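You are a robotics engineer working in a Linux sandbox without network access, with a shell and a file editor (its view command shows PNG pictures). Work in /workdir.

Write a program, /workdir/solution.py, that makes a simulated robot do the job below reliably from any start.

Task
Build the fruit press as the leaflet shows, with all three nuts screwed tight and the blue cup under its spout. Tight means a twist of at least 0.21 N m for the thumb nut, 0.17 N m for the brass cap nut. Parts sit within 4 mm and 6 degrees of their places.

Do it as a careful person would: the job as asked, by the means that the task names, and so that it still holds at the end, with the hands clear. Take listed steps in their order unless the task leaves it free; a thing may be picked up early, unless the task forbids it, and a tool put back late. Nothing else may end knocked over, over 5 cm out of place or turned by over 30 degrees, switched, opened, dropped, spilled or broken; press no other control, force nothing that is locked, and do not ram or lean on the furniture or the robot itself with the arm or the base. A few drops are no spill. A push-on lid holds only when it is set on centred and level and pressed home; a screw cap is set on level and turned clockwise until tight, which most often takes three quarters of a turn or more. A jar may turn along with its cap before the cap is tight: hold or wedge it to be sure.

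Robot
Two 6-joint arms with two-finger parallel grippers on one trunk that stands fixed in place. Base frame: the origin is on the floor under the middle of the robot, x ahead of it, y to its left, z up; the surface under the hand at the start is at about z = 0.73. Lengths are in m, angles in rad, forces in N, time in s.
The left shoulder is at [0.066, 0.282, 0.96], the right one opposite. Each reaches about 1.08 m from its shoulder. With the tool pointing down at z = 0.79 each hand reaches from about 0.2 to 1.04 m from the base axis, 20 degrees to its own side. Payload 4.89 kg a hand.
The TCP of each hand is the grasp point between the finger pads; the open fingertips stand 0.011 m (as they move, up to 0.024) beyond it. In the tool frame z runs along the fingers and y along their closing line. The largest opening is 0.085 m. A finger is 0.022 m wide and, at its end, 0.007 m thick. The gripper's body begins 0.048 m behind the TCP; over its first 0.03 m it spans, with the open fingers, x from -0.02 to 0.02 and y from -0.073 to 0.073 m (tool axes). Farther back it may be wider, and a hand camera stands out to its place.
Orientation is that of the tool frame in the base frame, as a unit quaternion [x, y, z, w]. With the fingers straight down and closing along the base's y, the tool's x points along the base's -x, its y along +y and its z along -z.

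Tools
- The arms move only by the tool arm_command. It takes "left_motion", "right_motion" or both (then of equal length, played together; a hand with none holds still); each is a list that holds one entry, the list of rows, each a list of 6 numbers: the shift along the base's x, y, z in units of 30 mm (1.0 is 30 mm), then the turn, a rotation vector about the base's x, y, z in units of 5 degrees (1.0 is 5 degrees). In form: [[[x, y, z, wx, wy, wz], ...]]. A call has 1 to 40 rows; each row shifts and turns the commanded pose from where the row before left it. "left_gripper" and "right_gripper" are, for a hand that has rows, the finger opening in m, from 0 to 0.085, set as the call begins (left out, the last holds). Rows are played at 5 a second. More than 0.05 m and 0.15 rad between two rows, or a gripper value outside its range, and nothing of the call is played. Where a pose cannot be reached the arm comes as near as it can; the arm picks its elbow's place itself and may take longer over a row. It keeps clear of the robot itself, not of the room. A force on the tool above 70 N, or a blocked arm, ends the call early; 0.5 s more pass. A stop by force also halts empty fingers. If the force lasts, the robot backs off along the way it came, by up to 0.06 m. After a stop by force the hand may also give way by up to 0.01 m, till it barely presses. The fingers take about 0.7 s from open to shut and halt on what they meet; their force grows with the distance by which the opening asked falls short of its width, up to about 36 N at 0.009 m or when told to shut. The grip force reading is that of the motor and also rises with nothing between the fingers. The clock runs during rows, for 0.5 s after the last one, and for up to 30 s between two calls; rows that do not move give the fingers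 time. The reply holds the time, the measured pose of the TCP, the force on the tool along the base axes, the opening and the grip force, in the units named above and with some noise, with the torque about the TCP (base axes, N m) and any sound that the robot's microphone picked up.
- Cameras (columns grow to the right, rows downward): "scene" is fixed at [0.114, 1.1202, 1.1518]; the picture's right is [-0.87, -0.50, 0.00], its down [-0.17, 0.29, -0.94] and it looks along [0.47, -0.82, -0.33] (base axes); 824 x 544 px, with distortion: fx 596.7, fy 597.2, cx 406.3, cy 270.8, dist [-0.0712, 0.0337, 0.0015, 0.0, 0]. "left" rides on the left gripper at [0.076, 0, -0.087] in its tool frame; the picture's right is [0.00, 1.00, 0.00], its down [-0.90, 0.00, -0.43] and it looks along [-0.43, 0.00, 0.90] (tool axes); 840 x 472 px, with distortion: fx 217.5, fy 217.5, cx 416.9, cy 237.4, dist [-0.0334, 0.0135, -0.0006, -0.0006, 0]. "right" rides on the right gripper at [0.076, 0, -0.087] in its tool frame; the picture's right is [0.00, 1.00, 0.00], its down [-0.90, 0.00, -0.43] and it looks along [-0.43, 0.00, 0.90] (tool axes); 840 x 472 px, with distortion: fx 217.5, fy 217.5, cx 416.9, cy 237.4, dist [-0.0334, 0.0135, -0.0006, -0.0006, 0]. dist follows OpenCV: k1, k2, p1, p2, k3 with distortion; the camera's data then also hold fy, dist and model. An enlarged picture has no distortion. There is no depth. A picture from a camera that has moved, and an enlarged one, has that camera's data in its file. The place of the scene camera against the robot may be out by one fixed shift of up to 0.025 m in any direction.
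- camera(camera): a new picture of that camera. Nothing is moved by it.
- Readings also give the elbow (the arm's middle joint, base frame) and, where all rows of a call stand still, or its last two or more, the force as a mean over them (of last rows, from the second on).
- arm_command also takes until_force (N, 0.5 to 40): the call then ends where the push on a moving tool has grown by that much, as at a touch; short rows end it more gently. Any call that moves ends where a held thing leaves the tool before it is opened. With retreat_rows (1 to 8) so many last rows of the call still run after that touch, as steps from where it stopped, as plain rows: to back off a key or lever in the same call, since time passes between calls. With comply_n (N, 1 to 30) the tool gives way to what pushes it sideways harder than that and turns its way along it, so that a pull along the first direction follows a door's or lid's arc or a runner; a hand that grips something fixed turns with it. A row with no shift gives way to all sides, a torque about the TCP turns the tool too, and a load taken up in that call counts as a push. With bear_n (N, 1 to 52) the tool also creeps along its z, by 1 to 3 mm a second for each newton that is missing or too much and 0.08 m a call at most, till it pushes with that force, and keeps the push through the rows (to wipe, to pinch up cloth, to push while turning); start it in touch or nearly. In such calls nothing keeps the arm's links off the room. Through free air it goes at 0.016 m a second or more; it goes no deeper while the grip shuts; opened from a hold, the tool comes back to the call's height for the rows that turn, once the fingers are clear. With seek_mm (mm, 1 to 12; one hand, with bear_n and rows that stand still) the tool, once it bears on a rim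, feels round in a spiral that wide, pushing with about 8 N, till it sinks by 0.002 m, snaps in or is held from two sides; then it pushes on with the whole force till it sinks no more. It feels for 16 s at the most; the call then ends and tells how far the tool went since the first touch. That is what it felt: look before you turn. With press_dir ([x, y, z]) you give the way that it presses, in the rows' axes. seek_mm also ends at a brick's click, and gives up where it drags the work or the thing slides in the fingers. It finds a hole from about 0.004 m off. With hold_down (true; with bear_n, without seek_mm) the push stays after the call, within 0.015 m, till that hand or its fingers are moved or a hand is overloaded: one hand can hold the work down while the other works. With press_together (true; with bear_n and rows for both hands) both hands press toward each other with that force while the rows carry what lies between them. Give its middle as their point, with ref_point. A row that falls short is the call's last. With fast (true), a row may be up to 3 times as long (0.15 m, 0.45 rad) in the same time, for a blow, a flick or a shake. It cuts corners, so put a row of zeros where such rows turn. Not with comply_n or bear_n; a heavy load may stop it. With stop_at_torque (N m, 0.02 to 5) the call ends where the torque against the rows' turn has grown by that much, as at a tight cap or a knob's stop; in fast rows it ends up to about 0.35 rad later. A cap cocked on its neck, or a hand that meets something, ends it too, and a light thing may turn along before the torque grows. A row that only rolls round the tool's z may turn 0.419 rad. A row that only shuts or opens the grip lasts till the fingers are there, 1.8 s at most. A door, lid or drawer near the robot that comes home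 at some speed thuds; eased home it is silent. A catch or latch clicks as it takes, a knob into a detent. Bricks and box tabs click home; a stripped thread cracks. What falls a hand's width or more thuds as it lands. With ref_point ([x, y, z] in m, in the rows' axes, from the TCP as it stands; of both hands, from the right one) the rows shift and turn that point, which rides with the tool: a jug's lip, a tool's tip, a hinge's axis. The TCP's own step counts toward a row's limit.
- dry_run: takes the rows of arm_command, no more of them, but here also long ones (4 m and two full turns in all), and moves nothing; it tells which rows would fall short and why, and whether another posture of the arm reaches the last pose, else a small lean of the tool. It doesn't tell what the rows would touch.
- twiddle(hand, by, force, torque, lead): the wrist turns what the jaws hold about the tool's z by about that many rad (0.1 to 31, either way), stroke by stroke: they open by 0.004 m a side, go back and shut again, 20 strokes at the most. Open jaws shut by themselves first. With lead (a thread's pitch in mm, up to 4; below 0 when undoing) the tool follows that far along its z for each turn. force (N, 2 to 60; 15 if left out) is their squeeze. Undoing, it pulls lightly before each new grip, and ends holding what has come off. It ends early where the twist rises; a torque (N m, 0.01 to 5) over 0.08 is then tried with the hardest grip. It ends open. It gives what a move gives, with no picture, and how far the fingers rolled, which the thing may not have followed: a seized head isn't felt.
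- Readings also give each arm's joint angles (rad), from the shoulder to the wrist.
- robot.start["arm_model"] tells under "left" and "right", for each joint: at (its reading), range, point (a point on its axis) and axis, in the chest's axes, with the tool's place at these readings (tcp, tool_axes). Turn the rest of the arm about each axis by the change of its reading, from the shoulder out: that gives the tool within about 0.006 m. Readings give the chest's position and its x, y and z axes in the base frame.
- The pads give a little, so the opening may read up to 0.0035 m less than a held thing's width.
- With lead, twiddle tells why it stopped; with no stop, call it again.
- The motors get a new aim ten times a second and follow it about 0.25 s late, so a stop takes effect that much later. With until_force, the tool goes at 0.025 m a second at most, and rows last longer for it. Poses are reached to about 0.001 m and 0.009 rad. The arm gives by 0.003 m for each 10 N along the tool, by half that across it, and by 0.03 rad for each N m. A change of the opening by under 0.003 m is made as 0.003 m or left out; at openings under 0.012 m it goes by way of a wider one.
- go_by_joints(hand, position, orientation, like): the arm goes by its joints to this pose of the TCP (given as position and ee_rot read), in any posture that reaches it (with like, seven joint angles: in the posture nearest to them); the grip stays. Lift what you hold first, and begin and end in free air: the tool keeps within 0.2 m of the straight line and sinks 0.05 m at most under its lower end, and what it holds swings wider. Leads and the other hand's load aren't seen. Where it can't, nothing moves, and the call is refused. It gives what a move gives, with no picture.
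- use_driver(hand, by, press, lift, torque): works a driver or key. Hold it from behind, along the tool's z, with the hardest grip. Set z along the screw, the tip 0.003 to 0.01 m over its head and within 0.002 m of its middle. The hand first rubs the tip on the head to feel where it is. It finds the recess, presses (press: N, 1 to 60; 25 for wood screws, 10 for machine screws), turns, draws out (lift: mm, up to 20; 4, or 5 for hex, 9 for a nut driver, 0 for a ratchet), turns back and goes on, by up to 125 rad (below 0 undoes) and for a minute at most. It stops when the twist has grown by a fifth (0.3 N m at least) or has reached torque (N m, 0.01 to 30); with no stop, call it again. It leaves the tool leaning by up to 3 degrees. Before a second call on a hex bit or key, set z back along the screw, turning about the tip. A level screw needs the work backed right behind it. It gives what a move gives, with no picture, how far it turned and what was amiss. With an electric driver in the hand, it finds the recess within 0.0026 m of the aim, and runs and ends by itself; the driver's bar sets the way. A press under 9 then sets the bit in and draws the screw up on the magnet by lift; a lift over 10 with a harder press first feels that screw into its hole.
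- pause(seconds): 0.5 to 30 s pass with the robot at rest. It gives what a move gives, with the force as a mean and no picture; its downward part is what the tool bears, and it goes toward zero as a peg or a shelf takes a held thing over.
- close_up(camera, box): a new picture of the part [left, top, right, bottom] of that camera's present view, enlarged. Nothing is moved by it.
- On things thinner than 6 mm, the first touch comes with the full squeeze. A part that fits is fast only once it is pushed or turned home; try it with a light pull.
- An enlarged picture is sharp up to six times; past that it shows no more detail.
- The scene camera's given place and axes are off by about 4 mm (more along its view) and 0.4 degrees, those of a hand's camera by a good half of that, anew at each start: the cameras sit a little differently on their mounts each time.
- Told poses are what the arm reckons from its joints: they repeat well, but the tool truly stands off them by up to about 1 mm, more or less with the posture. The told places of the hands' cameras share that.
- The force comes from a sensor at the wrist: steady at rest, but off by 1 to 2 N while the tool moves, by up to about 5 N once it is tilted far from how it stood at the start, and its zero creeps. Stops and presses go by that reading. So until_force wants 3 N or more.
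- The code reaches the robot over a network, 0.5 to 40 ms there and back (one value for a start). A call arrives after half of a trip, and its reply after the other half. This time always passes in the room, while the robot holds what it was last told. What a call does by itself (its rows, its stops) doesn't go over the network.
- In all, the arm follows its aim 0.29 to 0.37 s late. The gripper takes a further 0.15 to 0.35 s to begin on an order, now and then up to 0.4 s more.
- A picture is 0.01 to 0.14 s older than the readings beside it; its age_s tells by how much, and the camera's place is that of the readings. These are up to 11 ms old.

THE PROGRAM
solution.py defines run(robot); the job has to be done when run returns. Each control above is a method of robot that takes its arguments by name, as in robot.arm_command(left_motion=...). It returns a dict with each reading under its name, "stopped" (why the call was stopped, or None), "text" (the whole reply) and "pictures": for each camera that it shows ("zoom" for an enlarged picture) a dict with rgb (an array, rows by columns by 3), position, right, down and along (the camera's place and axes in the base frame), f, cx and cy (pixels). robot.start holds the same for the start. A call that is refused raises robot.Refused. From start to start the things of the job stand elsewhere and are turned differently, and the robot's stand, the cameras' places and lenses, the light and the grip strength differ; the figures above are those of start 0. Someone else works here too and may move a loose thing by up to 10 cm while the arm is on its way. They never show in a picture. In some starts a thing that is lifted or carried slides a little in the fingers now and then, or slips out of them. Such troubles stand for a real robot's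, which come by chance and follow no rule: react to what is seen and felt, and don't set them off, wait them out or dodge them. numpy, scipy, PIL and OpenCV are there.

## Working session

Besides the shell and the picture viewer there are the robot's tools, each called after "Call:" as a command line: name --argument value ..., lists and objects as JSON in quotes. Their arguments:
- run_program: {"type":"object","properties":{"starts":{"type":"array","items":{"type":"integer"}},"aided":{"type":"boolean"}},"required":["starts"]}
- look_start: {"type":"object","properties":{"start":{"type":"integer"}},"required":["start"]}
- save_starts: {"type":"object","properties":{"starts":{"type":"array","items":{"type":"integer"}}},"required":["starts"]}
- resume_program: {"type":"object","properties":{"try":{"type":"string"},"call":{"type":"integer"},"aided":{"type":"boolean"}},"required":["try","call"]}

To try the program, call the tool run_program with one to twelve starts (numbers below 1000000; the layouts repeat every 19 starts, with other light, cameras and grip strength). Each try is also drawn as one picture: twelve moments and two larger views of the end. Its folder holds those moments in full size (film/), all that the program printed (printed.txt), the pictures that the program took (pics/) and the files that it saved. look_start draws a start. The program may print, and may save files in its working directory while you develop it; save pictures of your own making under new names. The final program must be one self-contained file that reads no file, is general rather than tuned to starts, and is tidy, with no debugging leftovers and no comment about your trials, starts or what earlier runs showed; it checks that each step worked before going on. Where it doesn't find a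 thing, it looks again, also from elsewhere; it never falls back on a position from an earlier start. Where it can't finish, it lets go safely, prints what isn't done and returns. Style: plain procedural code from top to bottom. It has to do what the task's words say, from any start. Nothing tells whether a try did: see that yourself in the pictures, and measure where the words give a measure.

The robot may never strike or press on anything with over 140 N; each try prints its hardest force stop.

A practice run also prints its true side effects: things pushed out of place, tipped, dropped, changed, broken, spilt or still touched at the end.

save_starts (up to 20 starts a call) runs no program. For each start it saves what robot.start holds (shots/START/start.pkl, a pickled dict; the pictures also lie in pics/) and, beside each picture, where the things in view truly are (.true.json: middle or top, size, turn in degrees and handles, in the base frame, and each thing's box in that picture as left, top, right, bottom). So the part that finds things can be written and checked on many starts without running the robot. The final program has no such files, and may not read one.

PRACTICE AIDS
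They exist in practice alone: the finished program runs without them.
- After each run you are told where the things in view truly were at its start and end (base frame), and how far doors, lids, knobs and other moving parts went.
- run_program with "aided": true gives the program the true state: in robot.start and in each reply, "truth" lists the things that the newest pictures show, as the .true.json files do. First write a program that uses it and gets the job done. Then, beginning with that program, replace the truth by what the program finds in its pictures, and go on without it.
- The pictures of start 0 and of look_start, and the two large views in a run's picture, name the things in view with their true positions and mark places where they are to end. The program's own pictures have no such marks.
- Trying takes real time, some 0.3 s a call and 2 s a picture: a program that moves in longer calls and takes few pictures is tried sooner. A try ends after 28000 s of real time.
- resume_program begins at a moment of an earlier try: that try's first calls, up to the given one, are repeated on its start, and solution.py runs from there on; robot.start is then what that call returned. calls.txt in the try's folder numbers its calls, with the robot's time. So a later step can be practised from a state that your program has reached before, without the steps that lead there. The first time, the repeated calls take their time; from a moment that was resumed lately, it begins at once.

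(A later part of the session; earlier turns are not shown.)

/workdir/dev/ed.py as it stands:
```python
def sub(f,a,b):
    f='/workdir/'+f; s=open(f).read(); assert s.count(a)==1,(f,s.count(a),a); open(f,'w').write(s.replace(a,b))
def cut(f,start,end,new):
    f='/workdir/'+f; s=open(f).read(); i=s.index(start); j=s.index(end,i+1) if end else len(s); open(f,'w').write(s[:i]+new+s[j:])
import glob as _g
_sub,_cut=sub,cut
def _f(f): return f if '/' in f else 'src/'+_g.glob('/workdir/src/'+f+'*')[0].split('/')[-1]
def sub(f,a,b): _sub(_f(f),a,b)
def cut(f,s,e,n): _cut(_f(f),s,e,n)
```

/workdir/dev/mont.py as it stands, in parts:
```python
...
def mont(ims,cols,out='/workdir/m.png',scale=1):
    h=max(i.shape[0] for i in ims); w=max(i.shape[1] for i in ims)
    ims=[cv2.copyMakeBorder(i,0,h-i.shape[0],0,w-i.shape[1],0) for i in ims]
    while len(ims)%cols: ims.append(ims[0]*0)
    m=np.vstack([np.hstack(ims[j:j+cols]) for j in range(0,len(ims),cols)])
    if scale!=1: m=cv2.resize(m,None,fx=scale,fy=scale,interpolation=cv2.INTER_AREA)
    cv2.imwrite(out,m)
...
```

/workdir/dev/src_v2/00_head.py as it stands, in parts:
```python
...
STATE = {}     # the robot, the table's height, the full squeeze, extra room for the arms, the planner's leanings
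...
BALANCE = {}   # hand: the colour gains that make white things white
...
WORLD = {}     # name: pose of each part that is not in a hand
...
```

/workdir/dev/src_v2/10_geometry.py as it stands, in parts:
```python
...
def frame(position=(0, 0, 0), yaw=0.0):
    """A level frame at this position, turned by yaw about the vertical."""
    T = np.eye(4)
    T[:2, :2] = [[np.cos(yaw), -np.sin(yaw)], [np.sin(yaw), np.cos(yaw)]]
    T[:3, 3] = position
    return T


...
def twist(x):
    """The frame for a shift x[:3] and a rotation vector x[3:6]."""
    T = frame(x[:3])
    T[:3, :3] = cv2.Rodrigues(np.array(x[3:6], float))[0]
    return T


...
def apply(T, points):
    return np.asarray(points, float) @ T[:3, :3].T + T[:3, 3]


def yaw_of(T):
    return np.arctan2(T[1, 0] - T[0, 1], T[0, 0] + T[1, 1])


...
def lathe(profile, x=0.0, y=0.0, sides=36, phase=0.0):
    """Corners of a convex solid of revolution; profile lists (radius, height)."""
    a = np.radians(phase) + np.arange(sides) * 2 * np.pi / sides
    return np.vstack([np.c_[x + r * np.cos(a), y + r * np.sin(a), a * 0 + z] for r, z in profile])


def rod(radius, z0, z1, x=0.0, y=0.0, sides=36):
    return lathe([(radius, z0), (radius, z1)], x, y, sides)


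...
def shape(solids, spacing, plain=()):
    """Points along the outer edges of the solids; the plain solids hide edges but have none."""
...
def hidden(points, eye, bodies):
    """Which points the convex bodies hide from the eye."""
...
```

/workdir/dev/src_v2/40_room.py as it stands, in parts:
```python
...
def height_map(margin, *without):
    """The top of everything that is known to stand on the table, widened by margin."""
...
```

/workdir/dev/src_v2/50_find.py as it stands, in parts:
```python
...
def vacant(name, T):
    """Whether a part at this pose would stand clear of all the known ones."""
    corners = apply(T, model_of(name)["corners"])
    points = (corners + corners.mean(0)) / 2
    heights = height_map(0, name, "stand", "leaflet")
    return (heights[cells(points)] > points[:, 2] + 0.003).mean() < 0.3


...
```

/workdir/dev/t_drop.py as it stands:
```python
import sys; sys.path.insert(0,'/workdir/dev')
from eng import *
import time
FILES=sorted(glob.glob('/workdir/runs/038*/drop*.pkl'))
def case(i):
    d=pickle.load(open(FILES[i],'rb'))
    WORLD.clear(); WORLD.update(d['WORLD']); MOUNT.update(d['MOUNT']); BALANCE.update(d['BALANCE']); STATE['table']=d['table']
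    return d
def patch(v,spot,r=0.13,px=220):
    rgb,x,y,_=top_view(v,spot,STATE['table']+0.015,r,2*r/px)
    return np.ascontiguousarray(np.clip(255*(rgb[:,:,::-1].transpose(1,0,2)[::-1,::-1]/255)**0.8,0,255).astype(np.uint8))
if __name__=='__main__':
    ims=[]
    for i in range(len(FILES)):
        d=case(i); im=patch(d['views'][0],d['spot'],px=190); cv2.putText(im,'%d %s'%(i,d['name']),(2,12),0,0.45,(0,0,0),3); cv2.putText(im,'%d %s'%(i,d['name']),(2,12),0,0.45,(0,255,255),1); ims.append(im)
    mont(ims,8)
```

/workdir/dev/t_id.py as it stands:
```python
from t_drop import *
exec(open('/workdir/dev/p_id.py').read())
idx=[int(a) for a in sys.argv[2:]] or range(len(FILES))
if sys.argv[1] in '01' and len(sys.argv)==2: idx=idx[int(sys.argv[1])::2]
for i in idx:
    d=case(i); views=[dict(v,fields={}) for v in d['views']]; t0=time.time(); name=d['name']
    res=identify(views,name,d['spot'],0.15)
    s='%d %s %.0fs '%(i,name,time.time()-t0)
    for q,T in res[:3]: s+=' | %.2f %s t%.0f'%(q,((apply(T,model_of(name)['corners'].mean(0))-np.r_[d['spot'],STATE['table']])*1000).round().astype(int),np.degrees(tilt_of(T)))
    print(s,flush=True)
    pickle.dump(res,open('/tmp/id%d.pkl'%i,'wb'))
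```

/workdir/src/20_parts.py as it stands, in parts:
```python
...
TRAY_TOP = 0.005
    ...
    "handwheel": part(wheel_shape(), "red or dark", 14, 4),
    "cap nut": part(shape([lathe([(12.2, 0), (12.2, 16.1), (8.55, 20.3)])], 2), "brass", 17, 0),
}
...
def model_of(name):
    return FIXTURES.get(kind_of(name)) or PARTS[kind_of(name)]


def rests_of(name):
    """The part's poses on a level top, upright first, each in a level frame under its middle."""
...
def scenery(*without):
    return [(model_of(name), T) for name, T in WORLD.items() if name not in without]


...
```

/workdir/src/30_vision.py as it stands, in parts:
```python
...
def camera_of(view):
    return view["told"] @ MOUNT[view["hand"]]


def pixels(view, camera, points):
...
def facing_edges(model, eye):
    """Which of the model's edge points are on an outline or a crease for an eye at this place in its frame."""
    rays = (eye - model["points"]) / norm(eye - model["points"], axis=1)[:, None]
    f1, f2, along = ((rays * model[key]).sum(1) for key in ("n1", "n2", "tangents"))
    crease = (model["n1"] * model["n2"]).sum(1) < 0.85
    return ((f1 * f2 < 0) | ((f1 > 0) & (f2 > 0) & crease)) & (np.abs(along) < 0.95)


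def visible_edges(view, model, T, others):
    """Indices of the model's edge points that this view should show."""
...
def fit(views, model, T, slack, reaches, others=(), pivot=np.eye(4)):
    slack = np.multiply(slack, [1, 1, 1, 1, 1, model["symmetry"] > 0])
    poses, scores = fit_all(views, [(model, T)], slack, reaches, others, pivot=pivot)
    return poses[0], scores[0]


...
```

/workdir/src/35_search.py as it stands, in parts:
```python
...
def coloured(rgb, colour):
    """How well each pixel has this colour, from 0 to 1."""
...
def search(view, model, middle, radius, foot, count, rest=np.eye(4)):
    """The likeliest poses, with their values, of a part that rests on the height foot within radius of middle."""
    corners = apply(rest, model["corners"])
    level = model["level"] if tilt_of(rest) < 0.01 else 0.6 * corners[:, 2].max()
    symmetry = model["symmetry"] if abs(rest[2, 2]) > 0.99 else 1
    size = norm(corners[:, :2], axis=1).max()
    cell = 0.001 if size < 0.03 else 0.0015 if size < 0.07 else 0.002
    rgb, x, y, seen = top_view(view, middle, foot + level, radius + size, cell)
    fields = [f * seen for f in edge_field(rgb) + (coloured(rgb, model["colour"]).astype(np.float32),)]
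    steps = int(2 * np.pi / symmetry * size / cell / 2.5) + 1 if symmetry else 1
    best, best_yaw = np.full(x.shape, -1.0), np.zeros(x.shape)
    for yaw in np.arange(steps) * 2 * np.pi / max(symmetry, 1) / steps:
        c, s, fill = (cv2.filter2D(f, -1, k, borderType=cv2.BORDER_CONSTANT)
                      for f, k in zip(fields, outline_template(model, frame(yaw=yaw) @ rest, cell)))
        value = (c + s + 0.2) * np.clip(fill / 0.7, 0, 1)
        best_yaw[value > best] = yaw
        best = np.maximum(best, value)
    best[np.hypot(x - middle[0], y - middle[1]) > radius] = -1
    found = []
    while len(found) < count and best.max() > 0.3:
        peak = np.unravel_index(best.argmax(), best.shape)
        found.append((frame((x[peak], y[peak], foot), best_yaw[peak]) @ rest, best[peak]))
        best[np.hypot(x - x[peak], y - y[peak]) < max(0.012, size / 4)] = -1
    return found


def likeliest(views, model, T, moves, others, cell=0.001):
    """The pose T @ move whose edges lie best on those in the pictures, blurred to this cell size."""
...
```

View /workdir/m.png

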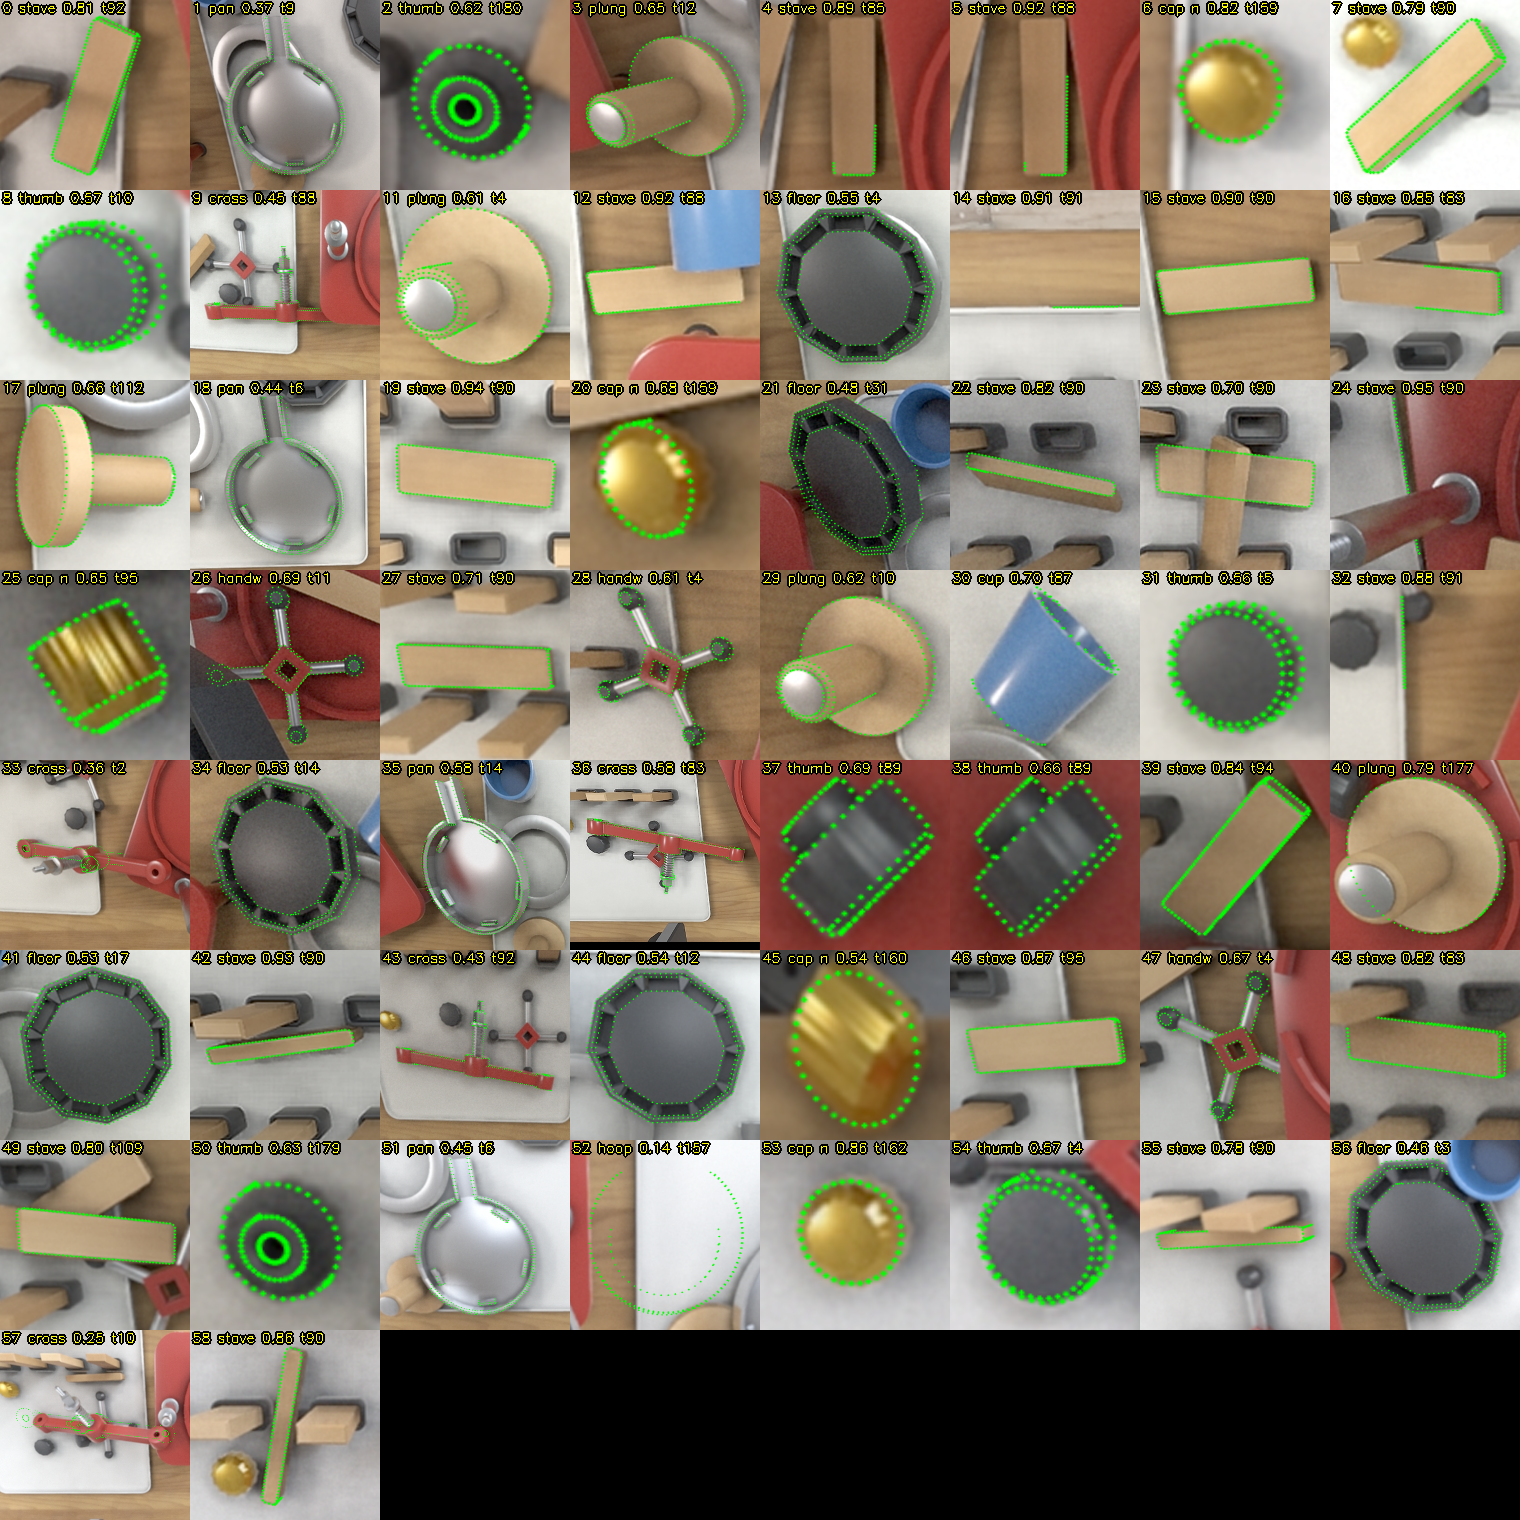

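```bash
cd /workdir; python - <<'EOF'
import sys; sys.path.insert(0,'dev')
from ed import *
sub('20_parts','shape([lathe([(12.2, 0), (12.2, 16.1), (8.55, 20.3)])], 2)','shape([lathe([(12.2, 0), (12.2, 16.1), (8.55, 20.3)]), rod(3, -0.1, 1)], 2)')
sub('50_find','heights = height_map(0, name, "stand", "leaflet")','heights = height_map(0, name, "leaflet")')
EOF
cat > dev/p_id.py <<'EOF'
JITTER = np.random.default_rng(0).normal(size=(6, 500, 6)) * (np.arange(500) > 0)[:, None]
def tumble(views, model, T, others):
    middle = frame(model["points"].mean(0))
    size = norm(model["corners"] - middle[:3, 3], axis=1).max()
    lead = camera_of(views[0])[:3, 3] - (T @ middle)[:3, 3]
    tilts = np.arange(-3, 4) * 0.13
    moves = [inv(T) @ frame(lead / norm(lead) * up) @ T @ middle @ twist((0, 0, 0, *(T[:3, :3].T @ (a, b, 0)))) @ inv(middle)
             for up in np.arange(-0.008, 0.05, 0.004) for a in tilts for b in tilts]
    spread = np.r_[[0.004] * 3, np.multiply(min(0.005 / size, 0.25), (1, 1, model["symmetry"] > 0))]
    scales = (2, 2, 1.4, 1, 0.7, 0.4) if size > 0.08 else (1, 0.7, 0.4)
    T = likeliest(views, model, T, moves, others, 0.0025 * scales[0])
    for scale, jitter in zip(scales, JITTER):
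        moves = [middle @ twist(x * spread * scale) @ inv(middle) for x in jitter]
        T = likeliest(views, model, T, moves, others, 0.0025 * scale)
    return fit(views, model, T, (0.004, 0.004, 0.004, 0.1, 0.1, 0.1), (0.003, 0.0015, 0.0008), others, middle)

def plausibility(views, name, T):
    model, others = model_of(name), scenery(name)
    if apply(T, model["corners"])[:, 2].min() < STATE["table"] - 0.003 or not vacant(name, T): return 0.0
    colours, whole = [[0]], 0
    for view in views:
        index = visible_edges(view, model, T, others)
        inward = model["points"][index] - 0.0012 * (model["n1"] + model["n2"])[index]
        uv = pixels(view, camera_of(view), apply(T, inward)).round().astype(int)
        column, row = np.clip(uv, 0, np.subtract(view["rgb"].shape[1::-1], 1)).T
        colours.append(coloured(view["rgb"] * BALANCE[view["hand"]], model["colour"])[row, column])
        eye = apply(inv(T), camera_of(view)[:3, 3])
        whole += (facing_edges(model, eye) & ~hidden(model["points"] + 1e-4 * (model["n1"] + model["n2"]), eye, model["bodies"])).sum()
    colours = np.concatenate(colours)
    return min(1, colours.mean() / 0.6) * min(1, len(colours) / whole / 0.7)

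def identify(views, name, spot, radius):
    model, others = model_of(name), scenery(name)
    places = [(spot, radius, TRAY_TOP)]
    if norm(spot - WORLD["stand"][:2, 3]) < 0.2:
        places += [(WORLD["stand"][:2, 3], 0.12, 0.07)]
    guesses = [(value, T) for rest in rests_of(name) for middle, reach, foot in places
               for T, value in search(views[0], model, middle, reach, STATE["table"] + foot, 4, rest)]
    out = []
    for value, T in sorted(guesses, key=lambda g: -g[0])[:14]:
        T, quality = tumble(views, model, T, others)
        out.append((quality * plausibility(views, name, T), T))
    return sorted(out, key=lambda r: -r[0])
EOF
cd dev; export OMP_NUM_THREADS=1 OPENBLAS_NUM_THREADS=1; (timeout 570 python t_id.py 0 > /tmp/a.txt 2>&1 & timeout 570 python t_id.py 1 > /tmp/b.txt 2>&1; wait); sort -n /tmp/a.txt /tmp/b.txt | cut -c1-85
```

```text
0 stave 5 11s  | 0.81 [ 41 -24  13] t92 | 0.80 [ 41 -24  13] t92 | 0.08 [-23 207  75]
1 pan 7s  | 0.54 [-2 -2 35] t0 | 0.00 [ 73 130  14] t6 | 0.00 [-1 -3 28] t24
2 thumb nut 0 8s  | 0.62 [40 -7 18] t180 | 0.52 [42 -8  8] t13 | 0.50 [41 -7  8] t8
3 plunger 7s  | 0.65 [  8 -64  63] t12 | 0.25 [  2 -54  34] t112 | 0.19 [ 28 -65  62]
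4 stave 2 5s  | 0.85 [ 6 65 12] t91 | 0.00 [ 15 124   1] t85 | 0.00 [-78  -8  50] t2
5 stave 0 5s  | 0.91 [-39 -49  10] t90 | 0.83 [21 55 12] t91 | 0.00 [ 30 113   3] t88
6 cap nut 3s  | 0.59 [ 6 -2 17] t106 | 0.56 [ 1 -2 12] t8 | 0.47 [ 1 -4 14] t135
7 stave 0 6s  | 0.79 [67 -7 16] t90 | 0.79 [67 -7 16] t90 | 0.74 [68 -6 13] t89
8 thumb nut 0 7s  | 0.57 [ 2 -1 13] t9 | 0.56 [ 3 -3 12] t7 | 0.36 [ 6 -3 23] t130
9 crossbar 11s  | 0.43 [-52   0  24] t89 | 0.38 [-38 -10  39] t8 | 0.00 [-35 155  20]
10 cup 2s 
11 plunger 7s  | 0.61 [ -8 -13  63] t4 | 0.61 [ -8 -13  63] t4 | 0.61 [ -8 -13  63] t
12 stave 9 9s  | 0.60 [29  7  4] t88 | 0.22 [ 9 30 73] t13 | 0.09 [ 48 103  68] t107
13 floor 3s  | 0.55 [ 1 20 36] t4 | 0.55 [ 1 20 36] t4 | 0.55 [ 1 20 36] t4
14 stave 5 6s  | 0.00 [ 7 24 -3] t93 | 0.00 [ 17 -82  -1] t93 | 0.00 [ 7 21 -5] t96
15 stave 9 10s  | 0.90 [-6 12  5] t90 | 0.24 [  3 275  70] t107 | 0.19 [-36 270  74] 
16 stave 2 8s  | 0.76 [ 28 -58   9] t90 | 0.31 [-57 -34  34] t90 | 0.09 [-51 -42  69]
17 plunger 10s  | 0.66 [ 31 137  29] t112 | 0.65 [ 31 137  30] t112 | 0.19 [111  88  
18 pan 6s  | 0.53 [ 6 -2 23] t6 | 0.00 [ -59 -136    4] t17 | 0.00 [12 -7 11] t27
19 stave 0 7s  | 0.94 [-77  58   9] t90 | 0.93 [-77  58   9] t90 | 0.92 [-77  58  10]
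20 cap nut 5s  | 0.55 [-49 -14   8] t2 | 0.32 [-46 -17  19] t103 | 0.16 [-46 -21  61]
21 floor 3s  | 0.47 [-13 -34  40] t31 | 0.47 [-13 -34  40] t31 | 0.47 [-13 -34  40] t
22 stave 9 9s  | 0.78 [-18 -72  15] t90 | 0.58 [-17 -73  16] t89 | 0.46 [-18 -54  43]
23 stave 0 7s  | 0.70 [-52  39   9] t90 | 0.67 [-27  33  18] t97 | 0.67 [-27  33  19]
24 stave 5 9s  | 0.86 [14 60 82] t97 | 0.41 [71 64 60] t88 | 0.38 [71 91 64] t87
25 cap nut 5s  | 0.59 [-64 -29  17] t95 | 0.47 [-59 -27  12] t18 | 0.45 [-64 -26  18]
26 handwheel 4s  | 0.69 [-3 17 86] t11 | 0.34 [-4 17 71] t15 | 0.18 [-59  -3  80] t30
27 stave 0 7s  | 0.70 [ 21 -76   9] t90 | 0.68 [ 22 -76   9] t90 | 0.00 [-27  25  57]
28 handwheel 5s  | 0.61 [-47 -63  17] t4 | 0.15 [-74 140  83] t53 | 0.13 [-69  97  82
29 plunger 10s  | 0.62 [ -3 -10  62] t10 | 0.62 [ -3 -10  62] t10 | 0.21 [-9 -4 32] t
30 cup 6s  | 0.71 [-33  36  30] t87 | 0.25 [-37  42  46] t171 | 0.24 [-53  32  39] t4
31 thumb nut 0 9s  | 0.56 [ 0  0 12] t5 | 0.56 [ 0  0 12] t6 | 0.48 [-4  1 16] t46
32 stave 9 6s  | 0.67 [ -42 -164    9] t90 | 0.00 [-16 -15  41] t11 | 0.00 [-85 -63  
33 crossbar 18s  | 0.21 [ 10 106 103] t18 | 0.19 [ 11  86 107] t95 | 0.13 [ 30 149 13
34 floor 3s  | 0.53 [-12 -38  32] t14 | 0.53 [-12 -38  32] t14 | 0.53 [-12 -38  32] t
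35 pan 6s  | 0.58 [-12 -49  28] t14 | 0.00 [113  26 -19] t23 | 0.00 [123  16 -26] t30
36 crossbar 20s  | 0.58 [ 37 -51  26] t83 | 0.45 [  8 -39  20] t101 | 0.13 [-38  76  
37 thumb nut 0 9s  | 0.70 [-41  67  84] t89 | 0.32 [-38  73  89] t161 | 0.32 [-35  75
38 thumb nut 1 8s  | 0.66 [-68  98  85] t89 | 0.34 [-63 106  79] t38 | 0.34 [-63 106 
39 stave 9 10s  | 0.84 [134 -59  13] t94 | 0.84 [134 -59  13] t94 | 0.28 [ 52 -20  57
40 plunger 9s  | 0.61 [ -5 -13 126] t0 | 0.61 [ -5 -13 126] t0 | 0.61 [ -5 -13 126] t
41 floor 3s  | 0.53 [27 56 35] t17 | 0.53 [27 55 34] t17 | 0.39 [28 55 29] t10
42 stave 5 10s  | 0.87 [  5 -59  18] t90 | 0.87 [76 35 13] t95 | 0.87 [76 35 13] t95
43 crossbar 13s  | 0.43 [-34   5  22] t92 | 0.41 [-20   1  34] t7 | 0.36 [-19   0  25
44 floor 3s  | 0.54 [-2 -1 27] t11 | 0.54 [-2 -1 27] t12 | 0.00 [ 0  3 24] t18
45 cap nut 5s  | 0.44 [-154   32    9] t10 | 0.39 [-149   32   17] t166 | 0.39 [-149 
46 stave 9 10s  | 0.87 [-19 -35  14] t95 | 0.87 [-20 -35  14] t95 | 0.87 [-19 -35  13
47 handwheel 5s  | 0.67 [-23 -57  11] t4 | 0.00 [-50 158  72] t57 | 0.00 [  2 -10  37
48 stave 5 10s  | 0.82 [  0 -58  14] t83 | 0.75 [-10  14  15] t90 | 0.61 [-17  29  16
49 stave 2 11s  | 0.80 [-22 -34  23] t109 | 0.79 [-22 -33  25] t106 | 0.78 [ -31 -117
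50 thumb nut 0 7s  | 0.63 [ 25 -20  16] t179 | 0.63 [ 25 -20  16] t180 | 0.43 [-86 10
51 pan 8s  | 0.45 [19 -3 23] t7 | 0.45 [19 -3 23] t6 | 0.14 [-106  -75   47] t23
52 hoop 5s  | 0.12 [11 85 69] t155 | 0.11 [ 23 108  50] t20 | 0.11 [ 3 95 52] t14
53 cap nut 4s  | 0.56 [ 1  1 17] t109 | 0.56 [-7  1 17] t98 | 0.56 [-4  0 12] t4
54 thumb nut 1 7s  | 0.57 [-4  7 13] t4 | 0.57 [-4  7 13] t4 | 0.53 [ 3  7 23] t104
55 stave 5 10s  | 0.68 [  2 -62  17] t90 | 0.32 [107  26   6] t87 | 0.31 [90 27  7] t
56 floor 3s  | 0.46 [ 10 -18  19] t2 | 0.46 [ 10 -18  19] t3 | 0.46 [ 10 -18  19] t3
57 crossbar 13s  | 0.36 [-12 -29  68] t31 | 0.31 [-14 -30  69] t20 | 0.29 [ -9 -26  4
58 stave 0 7s  | 0.81 [-7 28 17] t90 | 0.71 [  3 142  18] t91 | 0.12 [-123    1   64]
```

```bash
cd /workdir/dev; sed -i 's/T = likeliest(views, model, T, moves, others, 0.0025 \* scales\[0\])/T = likeliest(views, model, T, moves, (), 0.0025 * scales[0])/' p_id.py; export OMP_NUM_THREADS=1; python t_id.py 0 33 57 9 43 | cut -c1-120; python - <<'EOF'
import sys; sys.path.insert(0,'/workdir/dev')
from t_drop import *
d=case(33); ims=[v['rgb'][:,:,::-1] for v in d['views'][:2]]
fs=sorted(glob.glob('/workdir/runs/037_start40/ov/*mcapnut*'))[:2]
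mont(ims+[cv2.imread(f) for f in fs],2,scale=0.75)
for T,v in search(dict(d['views'][0],fields={}),model_of('crossbar'),d['spot'],0.15,0.735,4): print((T[:2,3]-d['spot']).round(3),np.degrees(yaw_of(T)),v)
EOF
```

```text
33 crossbar 22s  | 0.36 [-3 -5 78] t14 | 0.20 [  8 121  98] t7 | 0.19 [ 12 104 113] t14
57 crossbar 12s  | 0.31 [-14 -29  69] t20 | 0.29 [ -8 -25  44] t24 | 0.28 [-25 -24  50] t100
9 crossbar 13s  | 0.35 [-37  -5  32] t6 | 0.12 [-45  27  39] t92 | 0.03 [-43  10 104] t96
43 crossbar 13s  | 0.43 [-34   5  22] t92 | 0.41 [-20   1  34] t7 | 0.36 [-19   0  25] t6
[0.004 0.   ] 82.89473684210526 0.7614197134971619
[0.016 0.118] 85.26315789473684 0.6325415372848511
[-0.09  0.1 ] 158.68421052631578 0.5939404368400574
[0.04  0.136] 85.26315789473684 0.5641629099845886
```

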